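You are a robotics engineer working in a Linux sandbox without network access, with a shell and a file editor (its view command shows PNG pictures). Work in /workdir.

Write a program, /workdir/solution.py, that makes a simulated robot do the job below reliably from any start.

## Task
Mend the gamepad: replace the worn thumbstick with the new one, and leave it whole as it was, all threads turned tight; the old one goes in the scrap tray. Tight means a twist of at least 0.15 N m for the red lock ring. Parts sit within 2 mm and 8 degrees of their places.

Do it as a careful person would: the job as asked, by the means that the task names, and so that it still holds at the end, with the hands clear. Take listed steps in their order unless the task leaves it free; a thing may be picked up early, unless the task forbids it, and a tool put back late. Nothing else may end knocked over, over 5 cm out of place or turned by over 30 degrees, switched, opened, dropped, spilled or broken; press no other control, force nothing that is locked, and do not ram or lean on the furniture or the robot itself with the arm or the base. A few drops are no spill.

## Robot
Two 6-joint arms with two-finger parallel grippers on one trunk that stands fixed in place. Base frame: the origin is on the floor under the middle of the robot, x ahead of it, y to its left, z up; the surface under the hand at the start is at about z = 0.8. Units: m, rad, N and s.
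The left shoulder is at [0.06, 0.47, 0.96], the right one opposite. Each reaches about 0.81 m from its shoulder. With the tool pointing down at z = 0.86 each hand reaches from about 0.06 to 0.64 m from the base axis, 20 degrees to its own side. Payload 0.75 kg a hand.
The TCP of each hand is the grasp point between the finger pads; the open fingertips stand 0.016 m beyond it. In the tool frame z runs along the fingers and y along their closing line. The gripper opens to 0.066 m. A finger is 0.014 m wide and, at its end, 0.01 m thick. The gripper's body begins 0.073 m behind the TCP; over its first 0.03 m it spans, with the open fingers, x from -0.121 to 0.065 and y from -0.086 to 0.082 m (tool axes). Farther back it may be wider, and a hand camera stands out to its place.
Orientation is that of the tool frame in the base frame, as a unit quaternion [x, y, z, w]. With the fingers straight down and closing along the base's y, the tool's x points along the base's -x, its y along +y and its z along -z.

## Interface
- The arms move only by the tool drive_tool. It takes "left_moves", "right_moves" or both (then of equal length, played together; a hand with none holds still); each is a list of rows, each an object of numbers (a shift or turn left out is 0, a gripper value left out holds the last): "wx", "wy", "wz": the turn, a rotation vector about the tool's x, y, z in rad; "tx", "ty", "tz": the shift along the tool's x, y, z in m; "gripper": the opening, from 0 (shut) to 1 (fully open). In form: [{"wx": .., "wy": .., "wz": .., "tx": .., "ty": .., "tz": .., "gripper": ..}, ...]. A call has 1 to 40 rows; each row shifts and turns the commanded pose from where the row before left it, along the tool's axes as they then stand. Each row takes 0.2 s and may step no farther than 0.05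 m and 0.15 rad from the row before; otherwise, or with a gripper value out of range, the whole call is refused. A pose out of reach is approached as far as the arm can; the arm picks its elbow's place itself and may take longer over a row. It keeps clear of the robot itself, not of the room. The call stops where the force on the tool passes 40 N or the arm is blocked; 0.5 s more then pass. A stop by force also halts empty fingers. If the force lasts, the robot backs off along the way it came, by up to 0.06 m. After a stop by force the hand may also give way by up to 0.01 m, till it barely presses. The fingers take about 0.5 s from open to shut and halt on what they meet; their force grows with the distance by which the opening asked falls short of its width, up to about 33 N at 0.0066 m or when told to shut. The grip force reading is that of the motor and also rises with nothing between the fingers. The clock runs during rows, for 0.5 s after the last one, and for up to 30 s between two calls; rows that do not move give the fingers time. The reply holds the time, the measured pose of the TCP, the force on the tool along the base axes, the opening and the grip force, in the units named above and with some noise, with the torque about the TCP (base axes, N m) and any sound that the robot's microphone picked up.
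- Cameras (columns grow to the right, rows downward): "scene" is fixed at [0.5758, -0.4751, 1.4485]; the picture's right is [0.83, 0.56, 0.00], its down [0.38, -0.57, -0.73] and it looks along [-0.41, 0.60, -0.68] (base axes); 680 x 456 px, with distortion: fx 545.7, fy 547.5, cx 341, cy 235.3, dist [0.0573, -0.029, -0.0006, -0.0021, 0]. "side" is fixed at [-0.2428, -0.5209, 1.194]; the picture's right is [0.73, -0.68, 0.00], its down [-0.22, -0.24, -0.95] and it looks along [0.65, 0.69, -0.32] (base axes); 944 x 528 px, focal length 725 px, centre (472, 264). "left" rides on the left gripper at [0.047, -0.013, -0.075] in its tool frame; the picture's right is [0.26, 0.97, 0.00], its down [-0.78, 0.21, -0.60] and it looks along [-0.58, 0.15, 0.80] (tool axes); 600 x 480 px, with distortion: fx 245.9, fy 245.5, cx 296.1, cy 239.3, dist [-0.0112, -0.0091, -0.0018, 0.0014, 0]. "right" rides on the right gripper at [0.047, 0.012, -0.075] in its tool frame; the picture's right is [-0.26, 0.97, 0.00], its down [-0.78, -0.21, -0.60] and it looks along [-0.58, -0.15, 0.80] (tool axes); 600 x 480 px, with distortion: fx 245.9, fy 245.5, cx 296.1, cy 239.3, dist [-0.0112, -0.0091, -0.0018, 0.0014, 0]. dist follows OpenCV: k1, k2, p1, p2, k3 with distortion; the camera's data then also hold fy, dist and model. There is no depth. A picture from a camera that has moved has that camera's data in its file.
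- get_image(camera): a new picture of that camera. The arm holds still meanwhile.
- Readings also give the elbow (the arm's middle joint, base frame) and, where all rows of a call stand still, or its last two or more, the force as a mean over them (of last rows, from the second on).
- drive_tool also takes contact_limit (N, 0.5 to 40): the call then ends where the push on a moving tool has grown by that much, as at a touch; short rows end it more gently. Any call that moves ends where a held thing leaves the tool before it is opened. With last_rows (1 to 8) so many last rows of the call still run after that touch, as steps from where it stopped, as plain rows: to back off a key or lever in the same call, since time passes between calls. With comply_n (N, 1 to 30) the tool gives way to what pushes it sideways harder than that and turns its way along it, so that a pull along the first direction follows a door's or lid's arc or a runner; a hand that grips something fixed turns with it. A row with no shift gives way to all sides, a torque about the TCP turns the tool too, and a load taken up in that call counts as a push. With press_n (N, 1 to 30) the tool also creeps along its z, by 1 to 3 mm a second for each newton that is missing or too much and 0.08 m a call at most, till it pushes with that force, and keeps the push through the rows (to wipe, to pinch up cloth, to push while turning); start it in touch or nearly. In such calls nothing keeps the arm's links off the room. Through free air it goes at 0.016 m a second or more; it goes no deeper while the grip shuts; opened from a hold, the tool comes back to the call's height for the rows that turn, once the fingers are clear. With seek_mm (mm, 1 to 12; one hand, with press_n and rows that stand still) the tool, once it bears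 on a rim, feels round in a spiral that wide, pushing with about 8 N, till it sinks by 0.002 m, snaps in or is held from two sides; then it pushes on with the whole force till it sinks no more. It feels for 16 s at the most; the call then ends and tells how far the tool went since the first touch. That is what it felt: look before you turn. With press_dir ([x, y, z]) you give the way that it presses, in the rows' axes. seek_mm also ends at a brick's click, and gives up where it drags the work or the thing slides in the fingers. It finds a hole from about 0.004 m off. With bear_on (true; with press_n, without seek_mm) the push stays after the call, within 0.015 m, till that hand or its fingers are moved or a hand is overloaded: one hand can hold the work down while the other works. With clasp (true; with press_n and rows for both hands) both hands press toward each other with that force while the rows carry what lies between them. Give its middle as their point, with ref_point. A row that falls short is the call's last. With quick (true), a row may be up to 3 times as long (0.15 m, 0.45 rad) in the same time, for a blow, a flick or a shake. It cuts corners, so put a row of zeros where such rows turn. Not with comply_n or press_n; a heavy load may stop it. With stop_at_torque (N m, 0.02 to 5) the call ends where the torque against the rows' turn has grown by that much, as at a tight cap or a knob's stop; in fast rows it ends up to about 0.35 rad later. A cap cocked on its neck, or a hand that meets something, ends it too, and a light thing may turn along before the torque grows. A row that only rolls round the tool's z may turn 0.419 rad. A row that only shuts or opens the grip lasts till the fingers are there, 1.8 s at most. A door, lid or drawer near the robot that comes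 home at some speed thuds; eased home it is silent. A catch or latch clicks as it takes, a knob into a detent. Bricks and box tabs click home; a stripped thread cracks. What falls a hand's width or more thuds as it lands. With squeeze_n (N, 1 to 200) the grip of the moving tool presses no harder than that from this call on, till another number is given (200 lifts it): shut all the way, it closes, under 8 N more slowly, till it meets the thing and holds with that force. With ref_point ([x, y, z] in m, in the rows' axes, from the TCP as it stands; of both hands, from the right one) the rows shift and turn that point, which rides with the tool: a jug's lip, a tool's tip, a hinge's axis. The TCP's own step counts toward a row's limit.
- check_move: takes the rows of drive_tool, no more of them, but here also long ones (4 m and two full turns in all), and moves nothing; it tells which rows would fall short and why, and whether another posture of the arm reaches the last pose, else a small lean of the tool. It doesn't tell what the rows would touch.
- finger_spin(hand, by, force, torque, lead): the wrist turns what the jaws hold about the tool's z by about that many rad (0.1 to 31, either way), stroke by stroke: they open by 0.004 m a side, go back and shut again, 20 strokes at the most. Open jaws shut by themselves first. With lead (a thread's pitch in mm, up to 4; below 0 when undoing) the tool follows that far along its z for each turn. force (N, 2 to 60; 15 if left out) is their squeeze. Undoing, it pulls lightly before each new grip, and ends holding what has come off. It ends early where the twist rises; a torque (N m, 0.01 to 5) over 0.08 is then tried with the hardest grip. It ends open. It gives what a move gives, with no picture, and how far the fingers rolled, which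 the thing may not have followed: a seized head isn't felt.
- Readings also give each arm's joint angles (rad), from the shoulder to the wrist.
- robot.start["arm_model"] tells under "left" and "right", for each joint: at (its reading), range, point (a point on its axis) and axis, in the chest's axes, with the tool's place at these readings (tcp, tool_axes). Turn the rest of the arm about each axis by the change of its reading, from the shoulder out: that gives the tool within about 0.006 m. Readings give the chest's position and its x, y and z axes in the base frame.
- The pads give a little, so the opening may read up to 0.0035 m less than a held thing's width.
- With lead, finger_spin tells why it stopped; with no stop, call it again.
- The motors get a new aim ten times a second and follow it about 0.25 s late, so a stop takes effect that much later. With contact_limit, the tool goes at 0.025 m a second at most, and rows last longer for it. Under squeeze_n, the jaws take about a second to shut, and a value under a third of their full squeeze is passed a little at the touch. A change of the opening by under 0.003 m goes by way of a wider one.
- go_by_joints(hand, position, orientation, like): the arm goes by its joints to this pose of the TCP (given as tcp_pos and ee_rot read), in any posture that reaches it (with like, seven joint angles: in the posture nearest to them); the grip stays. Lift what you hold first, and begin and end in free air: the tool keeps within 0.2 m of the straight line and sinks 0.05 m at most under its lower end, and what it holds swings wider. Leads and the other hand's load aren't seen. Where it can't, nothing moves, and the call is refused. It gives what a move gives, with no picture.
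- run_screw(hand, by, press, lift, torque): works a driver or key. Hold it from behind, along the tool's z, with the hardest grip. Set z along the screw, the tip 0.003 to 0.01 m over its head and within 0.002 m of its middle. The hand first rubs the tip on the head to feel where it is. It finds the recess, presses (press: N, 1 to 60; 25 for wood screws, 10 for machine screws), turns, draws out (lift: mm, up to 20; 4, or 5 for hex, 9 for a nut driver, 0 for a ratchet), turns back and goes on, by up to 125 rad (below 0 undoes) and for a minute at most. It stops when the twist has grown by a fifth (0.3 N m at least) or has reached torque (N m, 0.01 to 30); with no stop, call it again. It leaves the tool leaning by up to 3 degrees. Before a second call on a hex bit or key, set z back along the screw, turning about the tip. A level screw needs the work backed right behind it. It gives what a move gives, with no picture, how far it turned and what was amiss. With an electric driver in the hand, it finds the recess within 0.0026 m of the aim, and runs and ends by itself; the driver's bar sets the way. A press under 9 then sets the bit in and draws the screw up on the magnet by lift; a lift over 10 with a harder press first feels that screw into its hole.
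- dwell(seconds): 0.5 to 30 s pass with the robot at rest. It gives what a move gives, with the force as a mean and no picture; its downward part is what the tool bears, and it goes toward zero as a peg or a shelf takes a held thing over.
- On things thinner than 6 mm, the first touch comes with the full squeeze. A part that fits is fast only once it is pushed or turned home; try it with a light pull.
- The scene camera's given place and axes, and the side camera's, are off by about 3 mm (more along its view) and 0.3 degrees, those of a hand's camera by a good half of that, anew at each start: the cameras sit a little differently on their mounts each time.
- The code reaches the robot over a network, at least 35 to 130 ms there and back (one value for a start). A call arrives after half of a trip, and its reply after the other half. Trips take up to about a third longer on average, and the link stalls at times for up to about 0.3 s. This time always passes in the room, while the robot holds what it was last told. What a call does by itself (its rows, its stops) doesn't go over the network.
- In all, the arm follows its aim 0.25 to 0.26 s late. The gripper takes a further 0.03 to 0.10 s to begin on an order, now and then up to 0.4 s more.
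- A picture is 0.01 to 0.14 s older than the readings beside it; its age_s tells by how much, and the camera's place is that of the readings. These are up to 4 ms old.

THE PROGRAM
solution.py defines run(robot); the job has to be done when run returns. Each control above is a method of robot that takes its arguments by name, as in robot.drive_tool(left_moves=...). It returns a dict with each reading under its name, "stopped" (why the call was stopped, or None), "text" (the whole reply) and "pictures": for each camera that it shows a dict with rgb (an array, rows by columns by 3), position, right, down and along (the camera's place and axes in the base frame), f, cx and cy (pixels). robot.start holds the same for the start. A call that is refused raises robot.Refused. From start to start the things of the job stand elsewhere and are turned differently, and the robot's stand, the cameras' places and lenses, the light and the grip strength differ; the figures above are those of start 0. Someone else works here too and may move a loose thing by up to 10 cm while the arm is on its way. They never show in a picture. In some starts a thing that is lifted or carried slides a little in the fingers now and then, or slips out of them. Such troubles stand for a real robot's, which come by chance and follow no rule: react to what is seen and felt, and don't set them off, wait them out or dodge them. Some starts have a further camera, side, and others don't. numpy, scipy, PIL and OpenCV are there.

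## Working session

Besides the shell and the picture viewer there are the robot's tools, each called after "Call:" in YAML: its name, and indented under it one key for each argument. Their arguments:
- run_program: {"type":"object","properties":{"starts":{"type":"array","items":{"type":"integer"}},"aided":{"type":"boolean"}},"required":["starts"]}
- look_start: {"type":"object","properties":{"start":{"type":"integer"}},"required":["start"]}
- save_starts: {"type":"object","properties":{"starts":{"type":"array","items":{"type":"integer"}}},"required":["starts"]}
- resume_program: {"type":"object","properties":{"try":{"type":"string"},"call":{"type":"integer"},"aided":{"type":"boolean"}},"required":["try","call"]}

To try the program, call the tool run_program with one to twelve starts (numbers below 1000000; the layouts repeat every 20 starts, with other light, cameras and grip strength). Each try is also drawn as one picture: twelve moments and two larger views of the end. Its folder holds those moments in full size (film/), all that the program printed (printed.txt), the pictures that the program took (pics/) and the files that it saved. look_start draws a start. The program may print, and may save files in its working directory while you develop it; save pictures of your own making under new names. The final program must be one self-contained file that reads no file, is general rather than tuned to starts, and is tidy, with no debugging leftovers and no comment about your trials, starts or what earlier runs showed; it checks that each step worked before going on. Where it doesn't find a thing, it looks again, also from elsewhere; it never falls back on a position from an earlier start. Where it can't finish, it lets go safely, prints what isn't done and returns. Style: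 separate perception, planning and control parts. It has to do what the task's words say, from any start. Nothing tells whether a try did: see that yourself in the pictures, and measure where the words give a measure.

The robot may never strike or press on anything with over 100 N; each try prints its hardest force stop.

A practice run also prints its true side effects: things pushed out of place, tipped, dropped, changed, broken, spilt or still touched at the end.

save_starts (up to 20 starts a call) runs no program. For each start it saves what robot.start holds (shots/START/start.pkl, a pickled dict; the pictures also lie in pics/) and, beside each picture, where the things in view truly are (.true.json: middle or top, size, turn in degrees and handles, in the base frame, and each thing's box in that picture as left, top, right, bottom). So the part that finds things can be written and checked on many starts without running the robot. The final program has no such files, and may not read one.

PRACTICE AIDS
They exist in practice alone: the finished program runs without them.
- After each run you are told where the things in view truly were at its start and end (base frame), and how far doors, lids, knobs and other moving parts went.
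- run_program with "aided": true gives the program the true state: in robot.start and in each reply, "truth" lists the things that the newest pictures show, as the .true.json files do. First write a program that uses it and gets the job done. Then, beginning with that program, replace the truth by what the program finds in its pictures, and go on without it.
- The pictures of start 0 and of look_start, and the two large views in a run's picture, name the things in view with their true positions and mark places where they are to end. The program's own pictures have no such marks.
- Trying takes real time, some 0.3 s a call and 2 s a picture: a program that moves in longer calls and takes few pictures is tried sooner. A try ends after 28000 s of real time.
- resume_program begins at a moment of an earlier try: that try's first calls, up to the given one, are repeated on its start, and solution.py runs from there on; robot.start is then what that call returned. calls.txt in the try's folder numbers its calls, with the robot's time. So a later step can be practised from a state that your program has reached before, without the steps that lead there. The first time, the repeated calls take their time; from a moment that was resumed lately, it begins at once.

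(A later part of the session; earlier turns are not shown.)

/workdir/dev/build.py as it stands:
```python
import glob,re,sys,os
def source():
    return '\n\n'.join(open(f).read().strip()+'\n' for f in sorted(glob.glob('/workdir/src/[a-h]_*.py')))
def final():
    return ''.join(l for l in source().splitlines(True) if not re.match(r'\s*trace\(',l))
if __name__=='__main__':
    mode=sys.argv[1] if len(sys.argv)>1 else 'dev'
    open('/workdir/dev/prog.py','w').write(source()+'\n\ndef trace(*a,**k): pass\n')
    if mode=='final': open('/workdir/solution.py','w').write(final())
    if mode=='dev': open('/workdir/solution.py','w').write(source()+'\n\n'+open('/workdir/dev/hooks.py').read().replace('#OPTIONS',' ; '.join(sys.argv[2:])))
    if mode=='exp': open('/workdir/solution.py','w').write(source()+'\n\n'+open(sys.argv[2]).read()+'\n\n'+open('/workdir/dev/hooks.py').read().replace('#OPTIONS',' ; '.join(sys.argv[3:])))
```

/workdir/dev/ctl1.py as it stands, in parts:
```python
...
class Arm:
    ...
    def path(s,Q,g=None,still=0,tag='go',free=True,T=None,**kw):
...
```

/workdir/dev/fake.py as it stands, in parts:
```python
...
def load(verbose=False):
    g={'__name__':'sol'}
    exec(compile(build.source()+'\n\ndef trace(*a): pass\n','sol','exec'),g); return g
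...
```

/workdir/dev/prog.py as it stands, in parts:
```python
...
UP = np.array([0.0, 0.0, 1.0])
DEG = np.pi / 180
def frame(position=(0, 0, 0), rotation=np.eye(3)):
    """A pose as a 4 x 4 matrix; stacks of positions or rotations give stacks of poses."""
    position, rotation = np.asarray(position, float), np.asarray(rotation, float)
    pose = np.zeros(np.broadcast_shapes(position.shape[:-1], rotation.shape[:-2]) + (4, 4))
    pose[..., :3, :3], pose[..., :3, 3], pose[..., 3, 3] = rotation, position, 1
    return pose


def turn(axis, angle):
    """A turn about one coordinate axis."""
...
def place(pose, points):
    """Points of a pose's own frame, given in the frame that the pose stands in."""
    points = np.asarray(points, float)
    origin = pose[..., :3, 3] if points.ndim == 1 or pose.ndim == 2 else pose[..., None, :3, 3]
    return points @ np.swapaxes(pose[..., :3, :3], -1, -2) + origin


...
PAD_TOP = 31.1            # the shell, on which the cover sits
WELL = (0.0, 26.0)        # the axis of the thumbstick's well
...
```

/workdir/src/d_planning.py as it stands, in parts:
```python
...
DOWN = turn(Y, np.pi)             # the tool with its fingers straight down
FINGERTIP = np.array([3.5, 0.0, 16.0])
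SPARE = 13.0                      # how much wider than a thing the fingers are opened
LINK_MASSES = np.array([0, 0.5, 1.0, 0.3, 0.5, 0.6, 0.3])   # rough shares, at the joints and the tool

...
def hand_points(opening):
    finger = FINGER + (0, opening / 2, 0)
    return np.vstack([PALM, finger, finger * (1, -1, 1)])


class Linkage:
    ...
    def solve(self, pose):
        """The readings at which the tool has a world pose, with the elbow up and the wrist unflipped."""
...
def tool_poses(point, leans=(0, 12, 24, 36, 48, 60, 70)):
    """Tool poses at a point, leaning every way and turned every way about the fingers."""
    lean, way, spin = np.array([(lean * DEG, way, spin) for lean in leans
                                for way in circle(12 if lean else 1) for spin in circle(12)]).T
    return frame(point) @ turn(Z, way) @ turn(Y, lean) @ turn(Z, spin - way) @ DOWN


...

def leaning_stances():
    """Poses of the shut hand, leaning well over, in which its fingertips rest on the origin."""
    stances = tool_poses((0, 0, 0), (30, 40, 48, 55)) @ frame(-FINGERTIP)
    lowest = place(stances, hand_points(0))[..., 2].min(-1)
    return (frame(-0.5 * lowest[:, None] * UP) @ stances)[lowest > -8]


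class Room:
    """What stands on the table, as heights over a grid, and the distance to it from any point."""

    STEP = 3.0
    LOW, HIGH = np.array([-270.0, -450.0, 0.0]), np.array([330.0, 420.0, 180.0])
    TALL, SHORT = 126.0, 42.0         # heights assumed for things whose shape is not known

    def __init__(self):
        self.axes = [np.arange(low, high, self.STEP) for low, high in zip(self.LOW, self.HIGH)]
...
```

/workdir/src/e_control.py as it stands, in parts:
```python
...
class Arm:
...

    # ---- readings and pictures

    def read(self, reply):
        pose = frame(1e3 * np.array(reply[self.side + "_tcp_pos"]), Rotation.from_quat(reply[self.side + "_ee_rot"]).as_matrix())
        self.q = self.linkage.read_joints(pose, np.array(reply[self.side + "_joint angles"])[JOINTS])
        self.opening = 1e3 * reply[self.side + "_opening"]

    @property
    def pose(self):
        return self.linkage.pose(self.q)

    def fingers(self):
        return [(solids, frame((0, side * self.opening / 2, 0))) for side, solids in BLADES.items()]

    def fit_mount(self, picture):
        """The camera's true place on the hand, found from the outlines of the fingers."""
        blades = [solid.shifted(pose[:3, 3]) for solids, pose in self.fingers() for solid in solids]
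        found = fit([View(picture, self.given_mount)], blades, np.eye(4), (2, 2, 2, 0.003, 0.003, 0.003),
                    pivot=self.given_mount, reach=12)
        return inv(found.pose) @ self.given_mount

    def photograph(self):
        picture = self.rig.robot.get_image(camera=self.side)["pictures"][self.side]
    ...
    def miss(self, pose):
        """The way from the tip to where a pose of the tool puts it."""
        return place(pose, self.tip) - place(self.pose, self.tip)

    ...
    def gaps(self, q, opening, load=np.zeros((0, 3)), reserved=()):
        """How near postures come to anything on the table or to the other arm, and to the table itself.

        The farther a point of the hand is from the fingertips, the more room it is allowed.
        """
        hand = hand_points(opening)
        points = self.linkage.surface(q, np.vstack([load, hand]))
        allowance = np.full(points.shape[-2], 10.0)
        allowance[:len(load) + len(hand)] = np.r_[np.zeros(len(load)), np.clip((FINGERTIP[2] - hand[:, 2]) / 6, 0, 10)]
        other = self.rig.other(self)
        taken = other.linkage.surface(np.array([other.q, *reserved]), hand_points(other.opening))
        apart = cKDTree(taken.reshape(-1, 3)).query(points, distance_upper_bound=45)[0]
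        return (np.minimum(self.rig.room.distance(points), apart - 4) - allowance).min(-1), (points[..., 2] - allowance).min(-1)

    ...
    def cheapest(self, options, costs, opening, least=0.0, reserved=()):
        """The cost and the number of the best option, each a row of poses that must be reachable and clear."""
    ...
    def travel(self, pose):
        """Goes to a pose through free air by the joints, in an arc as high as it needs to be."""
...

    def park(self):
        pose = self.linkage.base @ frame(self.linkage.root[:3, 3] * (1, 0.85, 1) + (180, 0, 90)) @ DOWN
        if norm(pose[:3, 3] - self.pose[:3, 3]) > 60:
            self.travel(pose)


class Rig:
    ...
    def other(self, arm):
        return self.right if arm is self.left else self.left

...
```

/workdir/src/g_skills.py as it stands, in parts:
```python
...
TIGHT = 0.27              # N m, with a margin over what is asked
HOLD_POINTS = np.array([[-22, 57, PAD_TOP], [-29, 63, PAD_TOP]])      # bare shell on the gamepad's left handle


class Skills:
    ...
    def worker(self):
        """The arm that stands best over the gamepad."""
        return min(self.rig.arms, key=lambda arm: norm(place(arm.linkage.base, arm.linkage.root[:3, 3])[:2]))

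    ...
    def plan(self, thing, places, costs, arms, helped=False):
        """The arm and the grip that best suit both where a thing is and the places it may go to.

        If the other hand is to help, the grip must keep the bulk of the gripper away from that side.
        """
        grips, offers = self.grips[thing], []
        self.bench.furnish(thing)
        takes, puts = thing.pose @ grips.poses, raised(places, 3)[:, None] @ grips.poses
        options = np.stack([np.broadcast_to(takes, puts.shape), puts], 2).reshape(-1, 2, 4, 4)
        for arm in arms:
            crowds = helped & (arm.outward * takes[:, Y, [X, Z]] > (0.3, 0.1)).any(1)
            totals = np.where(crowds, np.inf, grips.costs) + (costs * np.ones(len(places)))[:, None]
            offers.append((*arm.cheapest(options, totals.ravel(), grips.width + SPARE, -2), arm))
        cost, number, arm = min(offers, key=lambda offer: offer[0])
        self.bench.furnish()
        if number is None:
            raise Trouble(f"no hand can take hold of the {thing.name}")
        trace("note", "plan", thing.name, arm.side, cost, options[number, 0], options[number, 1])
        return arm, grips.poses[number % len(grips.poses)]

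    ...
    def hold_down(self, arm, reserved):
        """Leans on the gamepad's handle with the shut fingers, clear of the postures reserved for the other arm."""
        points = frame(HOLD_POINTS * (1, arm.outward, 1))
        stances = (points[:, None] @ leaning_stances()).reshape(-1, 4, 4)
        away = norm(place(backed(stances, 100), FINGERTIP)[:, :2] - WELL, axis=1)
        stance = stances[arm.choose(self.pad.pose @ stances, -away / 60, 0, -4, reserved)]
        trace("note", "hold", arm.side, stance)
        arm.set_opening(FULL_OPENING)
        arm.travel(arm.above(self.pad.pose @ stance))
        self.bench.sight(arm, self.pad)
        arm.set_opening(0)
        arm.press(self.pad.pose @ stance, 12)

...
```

```bash
cd /workdir; python - <<'EOF'
s=open('/workdir/src/g_skills.py').read()
s=s.replace('''            crowds = helped & (arm.outward * takes[:, Y, [X, Z]] > (0.3, 0.1)).any(1)
            totals = np.where(crowds, np.inf, grips.costs) + (costs * np.ones(len(places)))[:, None]
''','''            totals = grips.costs + helped * crowding(takes, grips.width, -arm.outward) + (costs * np.ones(len(places)))[:, None]
''')
s=s.replace('''        If the other hand is to help, the grip must keep the bulk of the gripper away from that side.
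''','''        If the other hand is to help, the grip must leave room for it.
''')
s=s.replace("HOLD_POINTS = np.array([[-22, 57, PAD_TOP], [-29, 63, PAD_TOP]])      # bare shell on the gamepad's left handle\n","")
s=s.replace('''        points = frame(HOLD_POINTS * (1, arm.outward, 1))
        stances = (points[:, None] @ leaning_stances()).reshape(-1, 4, 4)
''','''        stances = holding_stances(arm.outward)
''')
open('/workdir/src/g_skills.py','w').write(s)
s=open('/workdir/src/d_planning.py').read()
a=s.index('def leaning_stances'); b=s.index('class Room')
s=s[:a]+'''def holding_stances(side):
    """Poses of the shut hand, leaning well over, in which its fingertips rest on a handle of the gamepad."""
    stances = tool_poses((0, 0, 0), (30, 40, 48, 55)) @ frame(-FINGERTIP)
    lowest = place(stances, hand_points(0))[..., 2].min(-1)
    stances = (frame(-0.5 * lowest[:, None] * UP) @ stances)[lowest > -8]
    return (frame(HOLD_POINTS * (1, side, 1))[:, None] @ stances).reshape(-1, 4, 4)


def crowding(poses, width, side):
    """A cost for tool poses that leave little room for a hand that holds the gamepad down on one side."""
    helper = frame(HOLD_POINTS[-1] * (1, side, 1)) @ turn(Z, side * np.pi / 2) @ turn(Y, 50 * DEG + np.pi) @ turn(Z, np.pi)
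    gaps = cKDTree(place(helper @ frame(-FINGERTIP), hand_points(0))).query(place(poses, hand_points(width + SPARE)))[0]
    return np.maximum(0, 36 - gaps.min(-1)) / 6


'''+s[b:]
s=s.replace("LINK_MASSES =","HOLD_POINTS = np.array([[-22, 57, PAD_TOP], [-29, 63, PAD_TOP]])     # bare shell on the gamepad's left handle\nLINK_MASSES =",1)
open('/workdir/src/d_planning.py','w').write(s)
EOF
python - <<'EOF'
import sys; sys.path.insert(0,'/workdir/dev')
from fake import *
from types import SimpleNamespace as NS
G=NS(**load()); print((G.turn(2,-np.pi/2)@G.turn(1,50*G.DEG+np.pi)@G.turn(2,np.pi))[:3,:3].round(2))
EOF
(python dev/fake.py 3 6 4 13 > /tmp/f1.txt &  python dev/fake.py 12 8 17 19 > /tmp/f2.txt; wait); cat /tmp/f1.txt /tmp/f2.txt
```

```text
[[ 0.   -1.   -0.  ]
 [-0.64 -0.    0.77]
 [-0.77 -0.   -0.64]]
layout 3 cpu 27
  plan cover left 2.7 lean 0/0 to [ -6. 150.  24.]
  hold right lean 55 z [ 71.  41. -57.] x [-50. -29. -82.]
  plan worn thumbstick left 0.4 lean 0/20 to [ -35. -238.   49.]
  hold right lean 40 z [ 32.  56. -77.] x [-94.  10. -32.]
   l gap -3 h 46 bad False in draw_out/line
  plan new thumbstick left 0.0 lean 0/0 to [ 0. 30. 58.]
  plan lock ring left 0.1 lean 0/0 to [ 0. 26. 55.]
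  plan cover left 0.2 lean 0/0 to [ 0.  0. 57.]
layout 6 cpu 22
  plan cover left 3.2 lean 0/0 to [114.  90.  24.]
  hold right lean 55 z [  0.  82. -57.] x [  0. -57. -82.]
  plan worn thumbstick right 2.1 lean 30/30 to [ -31. -255.   48.]
  hold left lean 40 z [ -0. -64. -77.] x [ -0. -77.  64.]
   r gap -3 h 44 bad False in draw_out/line
  plan new thumbstick left 0.1 lean 0/0 to [ 3. 26. 58.]
  FAIL plug_stick: the right arm has no clear way to the place push/push_home/choose
layout 4 cpu 28
  plan cover left 2.8 lean 0/0 to [-18. 174.  24.]
  hold right lean 55 z [  0.  82. -57.] x [-50. -50. -71.]
  plan worn thumbstick left 1.6 lean 30/50 to [ -36. -240.   51.]
  hold right lean 40 z [  0.  64. -77.] x [-50.  66.  56.]
   l gap -3 h 44 bad False in draw_out/line
  plan new thumbstick left 0.3 lean 15/15 to [-1. 26. 59.]
  plan lock ring left 0.1 lean 0/0 to [ 0. 26. 55.]
  plan cover left 0.3 lean 0/0 to [ 0.  0. 57.]
layout 13 cpu 38
  plan cover left 2.8 lean 0/0 to [ -6. 174.  24.]
  hold right lean 55 z [  0.  82. -57.] x [-50. -50. -71.]
  plan worn thumbstick right 2.1 lean 30/30 to [ -31. -255.   48.]
  hold left lean 40 z [  0. -64. -77.] x [-100.   -0.   -0.]
   r gap -3 h 44 bad False in draw_out/line
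  plan new thumbstick left 0.1 lean 0/0 to [ 3. 26. 58.]
  plan lock ring right 0.2 lean 0/0 to [ 0. 26. 55.]
  FAIL close_cover: no hand can take hold of the cover set_in/fetch/plan
layout 12 cpu 28
  plan cover left 2.8 lean 0/0 to [-18. 174.  24.]
  hold right lean 55 z [  0.  82. -57.] x [  0. -57. -82.]
  plan worn thumbstick left 1.1 lean 0/40 to [ -31. -235.   47.]
  hold right lean 40 z [  0.  64. -77.] x [-87. -38. -32.]
   l gap -3 h 46 bad False in draw_out/line
  plan new thumbstick left 0.8 lean 30/30 to [-5. 26. 60.]
  plan lock ring left 0.1 lean 0/0 to [ 0. 26. 55.]
  plan cover left 0.1 lean 0/0 to [ 0.  0. 57.]
layout 8 cpu 31
  plan cover left 3.1 lean 0/0 to [-42. 210.  24.]
  hold right lean 48 z [  0.  74. -67.] x [ 50. -58. -64.]
  plan worn thumbstick left 1.2 lean 0/40 to [ -40. -232.   42.]
  hold right lean 40 z [  0.  64. -77.] x [-87. -38. -32.]
   l gap -3 h 46 bad False in draw_out/line
  plan new thumbstick left 0.4 lean 15/15 to [ 0. 27. 59.]
  plan lock ring left 0.0 lean 0/0 to [ 0. 26. 55.]
  plan cover left 0.1 lean 0/0 to [ 0.  0. 57.]
layout 17 cpu 29
  plan cover left 3.0 lean 0/0 to [114. 150.  24.]
  hold right lean 55 z [  0.  82. -57.] x [  0. -57. -82.]
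  plan worn thumbstick right 2.1 lean 30/30 to [ -31. -255.   48.]
  hold left lean 40 z [  0. -64. -77.] x [-100.   -0.   -0.]
   r gap -3 h 44 bad False in draw_out/line
  plan new thumbstick right 0.3 lean 15/15 to [-1. 26. 59.]
  plan lock ring right 0.8 lean 0/0 to [ 0. 26. 55.]
  FAIL close_cover: no hand can take hold of the cover set_in/fetch/plan
layout 19 cpu 33
  plan cover left 2.7 lean 0/0 to [ -6. 150.  24.]
  hold right lean 55 z [ 71.  41. -57.] x [-50. -29. -82.]
  plan worn thumbstick left 0.7 lean 15/35 to [ -31. -235.   47.]
  hold right lean 30 z [  0.  50. -87.] x [-87.  43.  25.]
   l gap -3 h 45 bad False in draw_out/line
  plan new thumbstick left 1.9 lean 11/45 to [-9. 26. 59.]
  plan lock ring left 0.2 lean 0/0 to [ 0. 26. 55.]
  plan cover left 0.1 lean 0/0 to [ 0.  0. 57.]
```

```bash
cd /workdir; python - <<'EOF'
s=open('/workdir/src/g_skills.py').read()
s=s.replace('''        """The arm that stands best over the gamepad."""
        return min(self.rig.arms, key=lambda arm: norm(place(arm.linkage.base, arm.linkage.root[:3, 3])[:2]))''','''        """The arm that stands nearest to the thumbstick's well."""
        return min(self.rig.arms, key=lambda arm: norm(place(arm.linkage.base, arm.linkage.root[:3, 3])[:2] - WELL))''')
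s=s.replace('''            offers.append((*arm.cheapest(options, totals.ravel(), grips.width + SPARE, -2), arm))
''','''            other = self.rig.other(arm)
            offers.append((*arm.cheapest(options, totals.ravel(), grips.width + SPARE, -2, [other.linkage.solve(other.resting)]), arm))
''')
open('/workdir/src/g_skills.py','w').write(s)
s=open('/workdir/src/e_control.py').read()
s=s.replace("np.array([other.q, *reserved])","np.array(reserved or [other.q])")
s=s.replace('''        The farther a point of the hand is from the fingertips, the more room it is allowed.
''','''        The farther a point of the hand is from the fingertips, the more room it is allowed. The other
        arm counts where it is, or else in the postures reserved for it.
''')
s=s.replace('''    def park(self):
        pose = self.linkage.base @ frame(self.linkage.root[:3, 3] * (1, 0.85, 1) + (180, 0, 90)) @ DOWN
        if norm(pose[:3, 3] - self.pose[:3, 3]) > 60:
            self.travel(pose)
''','''    @property
    def resting(self):
        return self.linkage.base @ frame(self.linkage.root[:3, 3] * (1, 0.85, 1) + (180, 0, 90)) @ DOWN

    def park(self):
        if norm(self.miss(self.resting)) > 60:
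            self.travel(self.resting)
''')
open('/workdir/src/e_control.py','w').write(s)
EOF
python dev/build.py dev; (python dev/fake.py 6 > /tmp/f1.txt &  python dev/fake.py 17 > /tmp/f2.txt; wait); cat /tmp/f1.txt /tmp/f2.txt | grep -E "layout|FAIL"
```

```text
layout 6 cpu 27
layout 17 cpu 28
```

Call:
run_program:
  starts: [0,14,17]
  aided: true

```text
start 0: the program ran to its end; ended at 459 s after 285 calls; force stops 0; side effects: pad body is still touched; picture: runs/033_start0/film.png
truly, at the start (base frame, m): new thumbstick middle [0.384, 0.216, 0.82], turned 3.0 degrees; red lock ring middle [0.363, 0.121, 0.835], turned -90.0 degrees; black oval cover middle [0.363, 0.095, 0.837], turned -90.0 degrees; worn thumbstick middle [0.363, 0.121, 0.836], turned -90.0 degrees; pad scrap top [0.332, -0.153, 0.804], turned -90.0 degrees; spare part block middle [0.325, -0.057, 0.806], turned -90.0 degrees; scrap tray middle [0.332, -0.153, 0.811], turned -90.0 degrees; white gamepad middle [0.367, 0.095, 0.826], turned -90.0 degrees; repair card middle [0.444, -0.117, 0.85], turned -97.0 degrees; white trackball middle [0.47, 0.285, 0.818], turned -114.0 degrees; blue parts tray middle [0.47, 0.285, 0.808], turned -114.0 degrees; kitchen scale tare button middle [0.564, 0.335, 0.819], slid to -0.0 (shut 0.0, open 0.002); grey resin ball cup middle [0.67, 0.22, 0.806], turned -90.0 degrees; steel parts dish middle [0.6, -0.13, 0.821], turned -90.0 degrees; kitchen scale middle [0.65, 0.39, 0.809], turned -90.0 degrees; cell tester key middle [0.688, 0.092, 0.818], slid to -0.0 (shut 0.0, open 0.002)
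truly, at the end (base frame, m): new thumbstick middle [0.384, 0.216, 0.82], turned 3.0 degrees; red lock ring middle [0.334, 0.255, 0.804], turned 98.0 degrees; black oval cover middle [0.491, 0.134, 0.806], turned -90.0 degrees; worn thumbstick middle [0.363, 0.119, 0.836], turned -90.0 degrees; pad scrap top [0.332, -0.153, 0.804], turned -90.0 degrees; white gamepad middle [0.366, 0.094, 0.826], turned -91.0 degrees; spare part block middle [0.325, -0.057, 0.806], turned -90.0 degrees; repair card middle [0.444, -0.117, 0.85], turned -97.0 degrees; scrap tray middle [0.332, -0.153, 0.811], turned -90.0 degrees; white trackball middle [0.47, 0.285, 0.818], turned -114.0 degrees; blue parts tray middle [0.47, 0.285, 0.808], turned -114.0 degrees; kitchen scale tare button middle [0.564, 0.335, 0.819], slid to -0.0 (shut 0.0, open 0.002); steel parts dish middle [0.6, -0.13, 0.821], turned -90.0 degrees; grey resin ball cup middle [0.67, 0.22, 0.806], turned -90.0 degrees; cell tester key middle [0.688, 0.092, 0.818], slid to -0.0 (shut 0.0, open 0.002); white battery cell middle [0.679, 0.0, 0.807], turned -90.0 degrees
truly, parts that move: kitchen scale tare button slides from 0 (shut) to 2 (open) mm: -0 at the start, -0 to -0 on the way, -0 at the end; cell tester key slides from 0 (shut) to 2 (open) mm: -0 at the start, -0 to -0 on the way, -0 at the end; sprung contact slides from 0 (shut) to 5 (open) mm: -0 at the start, -0 to -0 on the way, -0 at the end
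scrap stick: the worn thumbstick did not come free
scrap stick: the worn thumbstick did not come free
Traceback (most recent call last):
  File "solution.py", line 1780, in run
    try: _run(_L)
         ~~~~^^^^
  File "solution.py", line 1707, in run
    job.run()
    ~~~~~~~^^
  File "solution.py", line 1698, in run
    self.attempt(step, 2)
    ~~~~~~~~~~~~^^^^^^^^^
  File "solution.py", line 1692, in attempt
    raise Trouble("too many tries")
<run_path>.Trouble: too many tries
calls 285 pics 39 real 757 cpu 67 sim 459.4

start 14: the program ran to its end; ended at 425 s after 255 calls; force stops 0; side effects: pad body is still touched; picture: runs/033_start14/film.png
truly, at the start (base frame, m): new thumbstick middle [0.267, 0.079, 0.82], turned 32.0 degrees; red lock ring middle [0.363, 0.221, 0.835], turned -90.0 degrees; black oval cover middle [0.363, 0.195, 0.837], turned -90.0 degrees; worn thumbstick middle [0.363, 0.221, 0.836], turned -90.0 degrees; pad scrap top [0.332, -0.053, 0.804], turned -90.0 degrees; spare part block middle [0.325, 0.043, 0.806], turned -90.0 degrees; scrap tray middle [0.332, -0.053, 0.811], turned -90.0 degrees; repair card middle [0.452, -0.012, 0.85], turned -91.0 degrees; white trackball middle [0.383, 0.401, 0.818], turned -115.0 degrees; blue parts tray middle [0.383, 0.401, 0.808], turned -115.0 degrees; white gamepad middle [0.367, 0.195, 0.826], turned -90.0 degrees; kitchen scale tare button middle [0.564, 0.435, 0.819], slid to -0.0 (shut 0.0, open 0.002); steel parts dish middle [0.6, -0.03, 0.821], turned -90.0 degrees; grey resin ball cup middle [0.67, 0.32, 0.806], turned -90.0 degrees; kitchen scale middle [0.65, 0.49, 0.809], turned -90.0 degrees; cell tester key middle [0.688, 0.192, 0.818], slid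 to -0.0 (shut 0.0, open 0.002)
truly, at the end (base frame, m): new thumbstick middle [0.267, 0.079, 0.82], turned 32.0 degrees; red lock ring middle [0.478, 0.331, 0.804], turned -47.0 degrees; black oval cover middle [0.49, 0.222, 0.806], turned -90.0 degrees; worn thumbstick middle [0.363, 0.22, 0.836], turned -91.0 degrees; pad scrap top [0.332, -0.053, 0.804], turned -90.0 degrees; white gamepad middle [0.366, 0.194, 0.826], turned -91.0 degrees; spare part block middle [0.325, 0.043, 0.806], turned -90.0 degrees; repair card middle [0.452, -0.012, 0.85], turned -91.0 degrees; scrap tray middle [0.332, -0.053, 0.811], turned -90.0 degrees; white trackball middle [0.383, 0.401, 0.818], turned -115.0 degrees; blue parts tray middle [0.383, 0.401, 0.808], turned -115.0 degrees; kitchen scale tare button middle [0.564, 0.435, 0.819], slid to -0.0 (shut 0.0, open 0.002); steel parts dish middle [0.6, -0.03, 0.821], turned -90.0 degrees; grey resin ball cup middle [0.67, 0.32, 0.806], turned -90.0 degrees; cell tester middle [0.71, 0.22, 0.814], turned -90.0 degrees; sprung contact middle [0.719, 0.245, 0.824], slid to -0.0 (shut 0.0, open 0.005)
truly, parts that move: kitchen scale tare button slides from 0 (shut) to 2 (open) mm: -0 at the start, -0 to -0 on the way, -0 at the end; cell tester key slides from 0 (shut) to 2 (open) mm: -0 at the start, -0 to -0 on the way, -0 at the end; sprung contact slides from 0 (shut) to 5 (open) mm: -0 at the start, -0 to -0 on the way, -0 at the end
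scrap stick: the worn thumbstick did not come free
scrap stick: the worn thumbstick did not come free
Traceback (most recent call last):
  File "solution.py", line 1780, in run
    try: _run(_L)
         ~~~~^^^^
  File "solution.py", line 1707, in run
    job.run()
    ~~~~~~~^^
  File "solution.py", line 1698, in run
    self.attempt(step, 2)
    ~~~~~~~~~~~~^^^^^^^^^
  File "solution.py", line 1692, in attempt
    raise Trouble("too many tries")
<run_path>.Trouble: too many tries
calls 255 pics 38 real 686 cpu 75 sim 424.8

start 17: the program ran to its end; ended at 379 s after 232 calls; force stops 0; side effects: none; picture: runs/033_start17/film.png
truly, at the start (base frame, m): new thumbstick middle [0.415, -0.062, 0.82], turned 47.0 degrees; red lock ring middle [0.313, 0.021, 0.835], turned -90.0 degrees; black oval cover middle [0.313, -0.005, 0.837], turned -90.0 degrees; worn thumbstick middle [0.313, 0.021, 0.836], turned -90.0 degrees; pad scrap top [0.282, -0.253, 0.804], turned -90.0 degrees; white trackball middle [0.353, 0.219, 0.818], turned -110.0 degrees; white gamepad middle [0.317, -0.005, 0.826], turned -90.0 degrees; blue parts tray middle [0.353, 0.219, 0.808], turned -110.0 degrees; repair card middle [0.404, -0.214, 0.85], turned -93.0 degrees; spare part block middle [0.275, -0.157, 0.806], turned -90.0 degrees; scrap tray middle [0.282, -0.253, 0.811], turned -90.0 degrees; kitchen scale tare button middle [0.514, 0.235, 0.819], slid to -0.0 (shut 0.0, open 0.002); steel parts dish middle [0.55, -0.23, 0.821], turned -90.0 degrees; grey resin ball cup middle [0.62, 0.12, 0.806], turned -90.0 degrees; kitchen scale middle [0.6, 0.29, 0.809], turned -90.0 degrees; cell tester key middle [0.638, -0.008, 0.818], slid to -0.0 (shut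 0.0, open 0.002)
truly, at the end (base frame, m): new thumbstick middle [0.415, -0.062, 0.82], turned 47.0 degrees; red lock ring middle [0.307, 0.144, 0.804], turned 42.0 degrees; black oval cover middle [0.439, 0.082, 0.806], turned -90.0 degrees; worn thumbstick middle [0.313, 0.022, 0.836], turned -91.0 degrees; pad scrap top [0.282, -0.253, 0.804], turned -90.0 degrees; white gamepad middle [0.316, -0.005, 0.826], turned -91.0 degrees; spare part block middle [0.275, -0.157, 0.806], turned -90.0 degrees; white trackball middle [0.353, 0.219, 0.818], turned -110.0 degrees; blue parts tray middle [0.353, 0.219, 0.808], turned -110.0 degrees; repair card middle [0.404, -0.214, 0.85], turned -93.0 degrees; scrap tray middle [0.282, -0.253, 0.811], turned -90.0 degrees; kitchen scale tare button middle [0.514, 0.235, 0.819], slid to -0.0 (shut 0.0, open 0.002); cell tester key middle [0.638, -0.008, 0.818], slid to -0.0 (shut 0.0, open 0.002); grey resin ball cup middle [0.62, 0.12, 0.806], turned -90.0 degrees; white battery cell middle [0.629, -0.1, 0.807], turned -90.0 degrees; steel parts dish middle [0.55, -0.23, 0.821], turned -90.0 degrees
truly, parts that move: kitchen scale tare button slides from 0 (shut) to 2 (open) mm: -0 at the start, -0 to -0 on the way, -0 at the end; cell tester key slides from 0 (shut) to 2 (open) mm: -0 at the start, -0 to -0 on the way, -0 at the end; left rear paddle slides from 0 (shut) to 1 (open) mm: -0 at the start, -0 to -0 on the way, -0 at the end; sprung contact slides from 0 (shut) to 5 (open) mm: -0 at the start, -0 to -0 on the way, -0 at the end
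scrap stick: the worn thumbstick is not where it was
scrap stick: no hand can take hold of the worn thumbstick
Traceback (most recent call last):
  File "solution.py", line 1780, in run
    try: _run(_L)
         ~~~~^^^^
  File "solution.py", line 1707, in run
    job.run()
    ~~~~~~~^^
  File "solution.py", line 1698, in run
    self.attempt(step, 2)
    ~~~~~~~~~~~~^^^^^^^^^
  File "solution.py", line 1692, in attempt
    raise Trouble("too many tries")
<run_path>.Trouble: too many tries
calls 232 pics 35 real 628 cpu 72 sim 379.4
```

```bash
cd /workdir; awk '/===== scrap_stick/{f=1} f' runs/033_start0/trace.txt | cut -c1-150 | head -75; echo; awk '/===== scrap_stick/{f=1} f' runs/033_start17/trace.txt | grep -v '^[0-9]*    [lr] ' | cut -c1-170 | head -30
```

```text
196 ===== scrap_stick
197    l [-129.   304.1  248. ] h0 l1 err [-3.8  0.1  0.2]  F [-3.   0.3 -1.7] op56.5 
197 plan worn thumbstick left 0.73 [ 0.6 30.7 58.1] h-90.8 s164.8 [ -33.8 -234.8   47.3] h-94.6 s146.2
197 hold right [-30.  -71.7  46. ] h150.0 s150.0
198    r [-125.6 -495.7  247.8] h-0 l1 err [-2.1 -0.7  0. ] push0 F [-0.9  0.1 -1.4] op65.9 
199    r [-32.7 -70.7  80.2] h-31 l29 err [-1.9  1.4 -1.4]  F [ 0.8  2.9 -0.5] op65.9 
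200  pic right
200   fit gamepad 0.91 541 [ 0.6 -1.1 -0.2] h-0.8 s0.1 [ 0.5 -0.2  0.4  0.2 -0.2  0.1]
201    r [-31.5 -70.9  80.5] h-31 l29 err [-0.7  1.1 -1. ] push0 F [ 0.7  2.4 -0.5] op0.0 
202    r [-31.5 -72.4  51.8] h-31 l30 err [-1.1  0.1  1.2]  F [-1.6 -3.7 -1.3] op0.0 
203    r [-31.3 -72.4  51.8] h-31 l30 err [-0.9  0.   0. ]  F [-0.3  0.9 -0.4] op0.0 
204    r [-31.2 -72.4  51.9] h-31 l30 err [-0.8  0.   0.1]  F [0.2 0.  0.5] op0.0 
205    r [-30.7 -73.3  50.5] h-31 l30 err [-0.3 -0.9 -0.2]  F [-0.8 -0.3 -1.5] op0.0 
206    r [-29.8 -73.5  50.7] h-31 l30 err [ 0.7 -1.1  0.2]  F [1.4 0.8 1. ] op0.0 
207    r [-29.5 -73.3  50.7] h-31 l30 err [ 1.  -0.9  0.1]  F [ 0.2 -0.5 -0.5] op0.0 
208    r [-29.6 -72.5  51. ] h-31 l30 err [ 0.9 -0.1  0.3]  F [ 2.1  3.3 -0.5] op0.0 
209    r [-29.7 -72.1  49.1] h-31 l30 err [0.9 0.3 0.5] push-0 F [-1.7 -2.9  2.6] op0.0 
210    r [-29.7 -72.2  48.9] h-31 l30 err [0.9 0.2 2.3] push-0 F [0.4 0.6 5.1] op0.0 
211    r [-29.6 -72.4  48.9] h-31 l30 err [1.5 1.  4.4] push-1 F [-1.2 -1.7  4.8] op0.0 
212    r [-29.6 -72.3  48.9] h-31 l30 err [2.1 2.  6.4] push-2 F [-2.  -3.   6.9] op0.0 
213    r [-29.6 -72.4  48.9] h-32 l30 err [2.7 3.  8.3] push-3 F [-0.8 -1.9  7.7] op0.0 
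214    r [-29.7 -72.4  49.1] h-32 l30 err [-0.1  0.   0.2] push0 F [ 0.1 -0.3  0.7] op0.0 
215    r [-29.7 -72.1  48.8] h-31 l30 err [3.  4.4 7.7] push-4 F [ 1.1  3.2 10.5] op0.0 
216    r [-29.8 -72.7  49. ] h-31 l30 err [ 5.3  8.2 15.8] push-8 F [3.6 5.7 9.8] op0.0 
217    r [-29.7 -73.4  49.1] h-31 l30 err [ 7.8 11.8 23.6] push-12 F [ 5.8  9.8 11.6] op0.0 
218    r [-29.7 -73.4  49.1] h-31 l30 err [ 7.9 11.8 23.4] push-12 F [ 5.8 10.1 12.6] op0.0 
219    l [-128.   303.9  248.5] h0 l1 err [-2.7 -0.   0.7] push0 F [ 1.8  0.8 -0.9] op65.6 
220    l [ 0.4 30.5 94.3] h89 l15 err [-0.5  0.2  0.6]  F [-2.3  0.9 -2.1] op65.6 
221  pic left
221   fit gamepad 0.95 597 [-0.7 -1.1 -0.6] h-0.3 s0.1 [-1.3 -0.  -0.4 -0.1 -0.   0.4]
221   fit worn thumbstick 0.73 58 [-0.4 24.2 15.5] h3.5 s0.6 [ 0.2 -0.6  0.1  0.6 -0.2  3.9]
222    l [-1.3 29.5 80.3] h94 l14 err [-0.4  0.2 -0. ]  F [-0.2 -0.1 -0.9] op65.6 
223  pic left
223   fit gamepad 0.93 622 [-0.5 -0.9 -0.8] h-0.3 s0.2 [ 0.1  0.3 -0.1  0.1 -0.1 -0. ]
223   fit worn thumbstick 0.79 66 [-0.  24.7 15.3] h3.0 s1.1 [ 0.3  0.1 -0.1  0.  -0.5 -0.6]
224    l [-0.8 29.2 80.4] h94 l14 err [ 0.1 -0.   0.1] push0 F [ 1.4 -1.6 -0.2] op32.6 
225    l [-0.  29.5 70.5] h92 l14 err [ 0.9 -0.1  0.3]  F [-0.2  0.7 -0.3] op32.6 
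226    l [ 0.2 29.3 69.3] h93 l14 err [ 1.1 -0.2  1.2] push-0 F [ 1.2 -0.6  2.8] op32.6 
227    l [-0.8 29.9 66.9] h93 l14 err [0.1 0.4 0. ] push-0 F [-1.4  0.6  2.4] op32.6 
228    l [ 0.1 28.8 64.9] h93 l14 err [ 1.  -0.7  0.5] push-0 F [-1.6  1.5  0.9] op32.6 
229    l [-1.  29.8 63.1] h93 l14 err [-0.1  0.4  0.7] push-0 F [ 0.4 -0.2  1.7] op32.6 
230    l [-0.9 29.4 60.9] h93 l14 err [0.  0.  0.3] push-0 F [-2.4  2.1  1.4] op32.6 
231    l [-0.3 28.8 58.8] h93 l14 err [ 0.7 -0.5  0.4] push-0 F [-1.8  0.9  2.6] op32.6 
232    l [ 0.5 28.7 59.2] h93 l14 err [ 0.8 -0.1  0.3] push0 F [ 3.9 -2.5 -0.4] op32.6 
233    l [-1.  29.8 58.7] h93 l14 err [-0.1  0.5 -0.5]  F [ 0.3  0.9 -1.2] op32.6 
234    l [-1.  29.8 58.7] h93 l13 err [-0.1  0.4 -0.6] push0 F [ 1.1 -0.4 -0.2] op17.8 
234 TRUTH worn thumbstick [ 0. 25. 36.] 0.00 2
235    l [-0.6 29.5 64.2] h93 l13 err [-0.1  1.5 -4. ] push2 F [ 3.9 -3.2 -7.5] op17.8 
236  pic left
236   fit worn thumbstick 0.73 34 [-0.5 24.9 19.9] h4.2 s1.9 [-0.2  1.7 -1.1  1.1 -0.2  0.9]
236   fit gamepad 0.96 439 [-0.5 -0.5  3.5] h-0.5 s2.8 [ 0.   0.3  4.2  2.4 -1.1 -0.1]
236 drawn -0.70 pad lifted 4.24
236 TRUTH worn thumbstick [ 0. 24. 42.] 0.00 2
237    l [-0.8 29.6 58.8] h93 l14 err [ 0.2 -0.2  0.1] push0 F [-2.7  3.4  5. ] op17.8 
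238    l [ 0.2 30.1 57.3] h93 l13 err [ 1.2  0.2 -1.3] push0 F [ 0.3 -0.1  2.4] op30.6 
239    l [ 0.1 30.8 78.6] h93 l13 err [-0.2  0.7 -0.7]  F [ 0.6 -1.3 -1.4] op30.6 
239 TROUBLE the worn thumbstick did not come free
240    l [-0.4 31.1 78.8] h93 l13 err [-0.6  1.  -0.5] push0 F [ 0.   0.8 -1.1] op43.6 
241    l [-0.6 31.8 97.3] h93 l13 err [-0.2  0.7  0.5]  F [0.3 0.5 0.2] op43.6 
242    r [-30.1 -74.4 104.9] h-31 l29 err [ 0.4 -0.8 -4.3]  F [1.8 3.  0.2] op0.0 
243    l [-128.2  304.4  247.1] h0 l1 err [-2.9  0.4 -0.7]  F [-1.8  0.9 -0.2] op43.6 
244    r [-124.7 -494.7  250.1] h0 l1 err [-1.2  0.3  2.3]  F [-0.5  1.3  2.7] op0.0 
244 plan worn thumbstick left 0.73 [-1.2 30.1 57.4] h-86.3 s166.7 [ -33.8 -234.8   47.3] h-94.6 s146.2
244 hold right [-30.  -71.7  46. ] h150.0 s150.0
245    r [-123.9 -494.9  248.8] h0 l1 err [-0.3  0.1  1.1] push0 F [-1.6 -0.4 -1.6] op65.9 
246    r [-30.2 -72.6  79.7] h-30 l30 err [ 0.9 -0.2 -1.3]  F [-1.8 -1.1 -0.2] op65.9 
247  pic right
247   fit gamepad 0.91 549 [-0.4 -1.1  0.1] h-0.7 s0.1 [ 0.2 -0.2  0.9  0.1  0.2 -0.3]
248    r [-29.8 -72.6  79.9] h-30 l30 err [ 1.3 -0.2 -1.2] push0 F [-0.8 -0.8 -0.8] op0.0 
249    r [-30.2 -72.1  52.3] h-30 l30 err [1.  0.4 1.4]  F [-2.  -1.8 -0.2] op0.0 
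250    r [-30.9 -73.9  51.1] h-31 l30 err [ 0.2 -1.5  0.2]  F [-2.6 -5.1 -0.3] op0.0 
251    r [-30.4 -73.2  52.1] h-31 l30 err [ 0.8 -0.8  1. ]  F [-3.3 -5.2 -1.3] op0.0 
252    r [-30.6 -72.6  52.5] h-31 l30 err [ 0.5 -0.2  0.3]  F [-0.4 -0.8  0.9] op0.0 
253    r [-30.7 -73.4  49. ] h-31 l29 err [ 0.5 -1.  -2. ]  F [-2.1 -3.9 -1. ] op0.0 
254    r [-30.  -72.1  50.3] h-31 l30 err [ 1.2  0.3 -0.7]  F [ 0.5  1.2 -0.3] op0.0 

197 ===== scrap_stick
198 plan worn thumbstick right 2.04 [ 0.1 18.2 57.3] h89.9 s149.9 [ -29.7 -255.2   48. ] h90.1 s149.9
198 hold left [-25.5  73.3  44.6] h-180.0 s140.0
201  pic left
201   fit gamepad 0.91 408 [ 1.4 -1.  -0.2] h-0.5 s0.6 [ 0.9 -0.4 -0.2 -0.3  0.   0. ]
222  pic right
222   fit gamepad 0.86 614 [ 1.1 -0.8 -1.6] h-0.9 s0.1 [-0.3  0.2 -1.4  0.1  0.6 -0.4]
222   fit worn thumbstick 0.42 64 [ 2.5 25.1 17.5] h-0.1 s1.0 [ 1.  -0.1  3.1 -0.6 -0.7  0.8]
222 TROUBLE the worn thumbstick is not where it was
228  pic left
230  pic left
232  pic left
232 find worn thumbstick 0.88 0.32 [-25.1 -56.4  10.3] h138.1 s83.3
232 find worn thumbstick 0.79 0.22 [16.9 67.4  8.6] h96.5 s55.7
232 TROUBLE no hand can take hold of the worn thumbstick
Traceback (most recent call last):
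  File "solution.py", line 1780, in run
    try: _run(_L)
         ~~~~^^^^
  File "solution.py", line 1707, in run
    job.run()
    ~~~~~~~^^
  File "solution.py", line 1698, in run
    self.attempt(step, 2)
    ~~~~~~~~~~~~^^^^^^^^^
  File "solution.py", line 1692, in attempt
    raise Trouble("too many tries")
<run_path>.Trouble: too many tries
```

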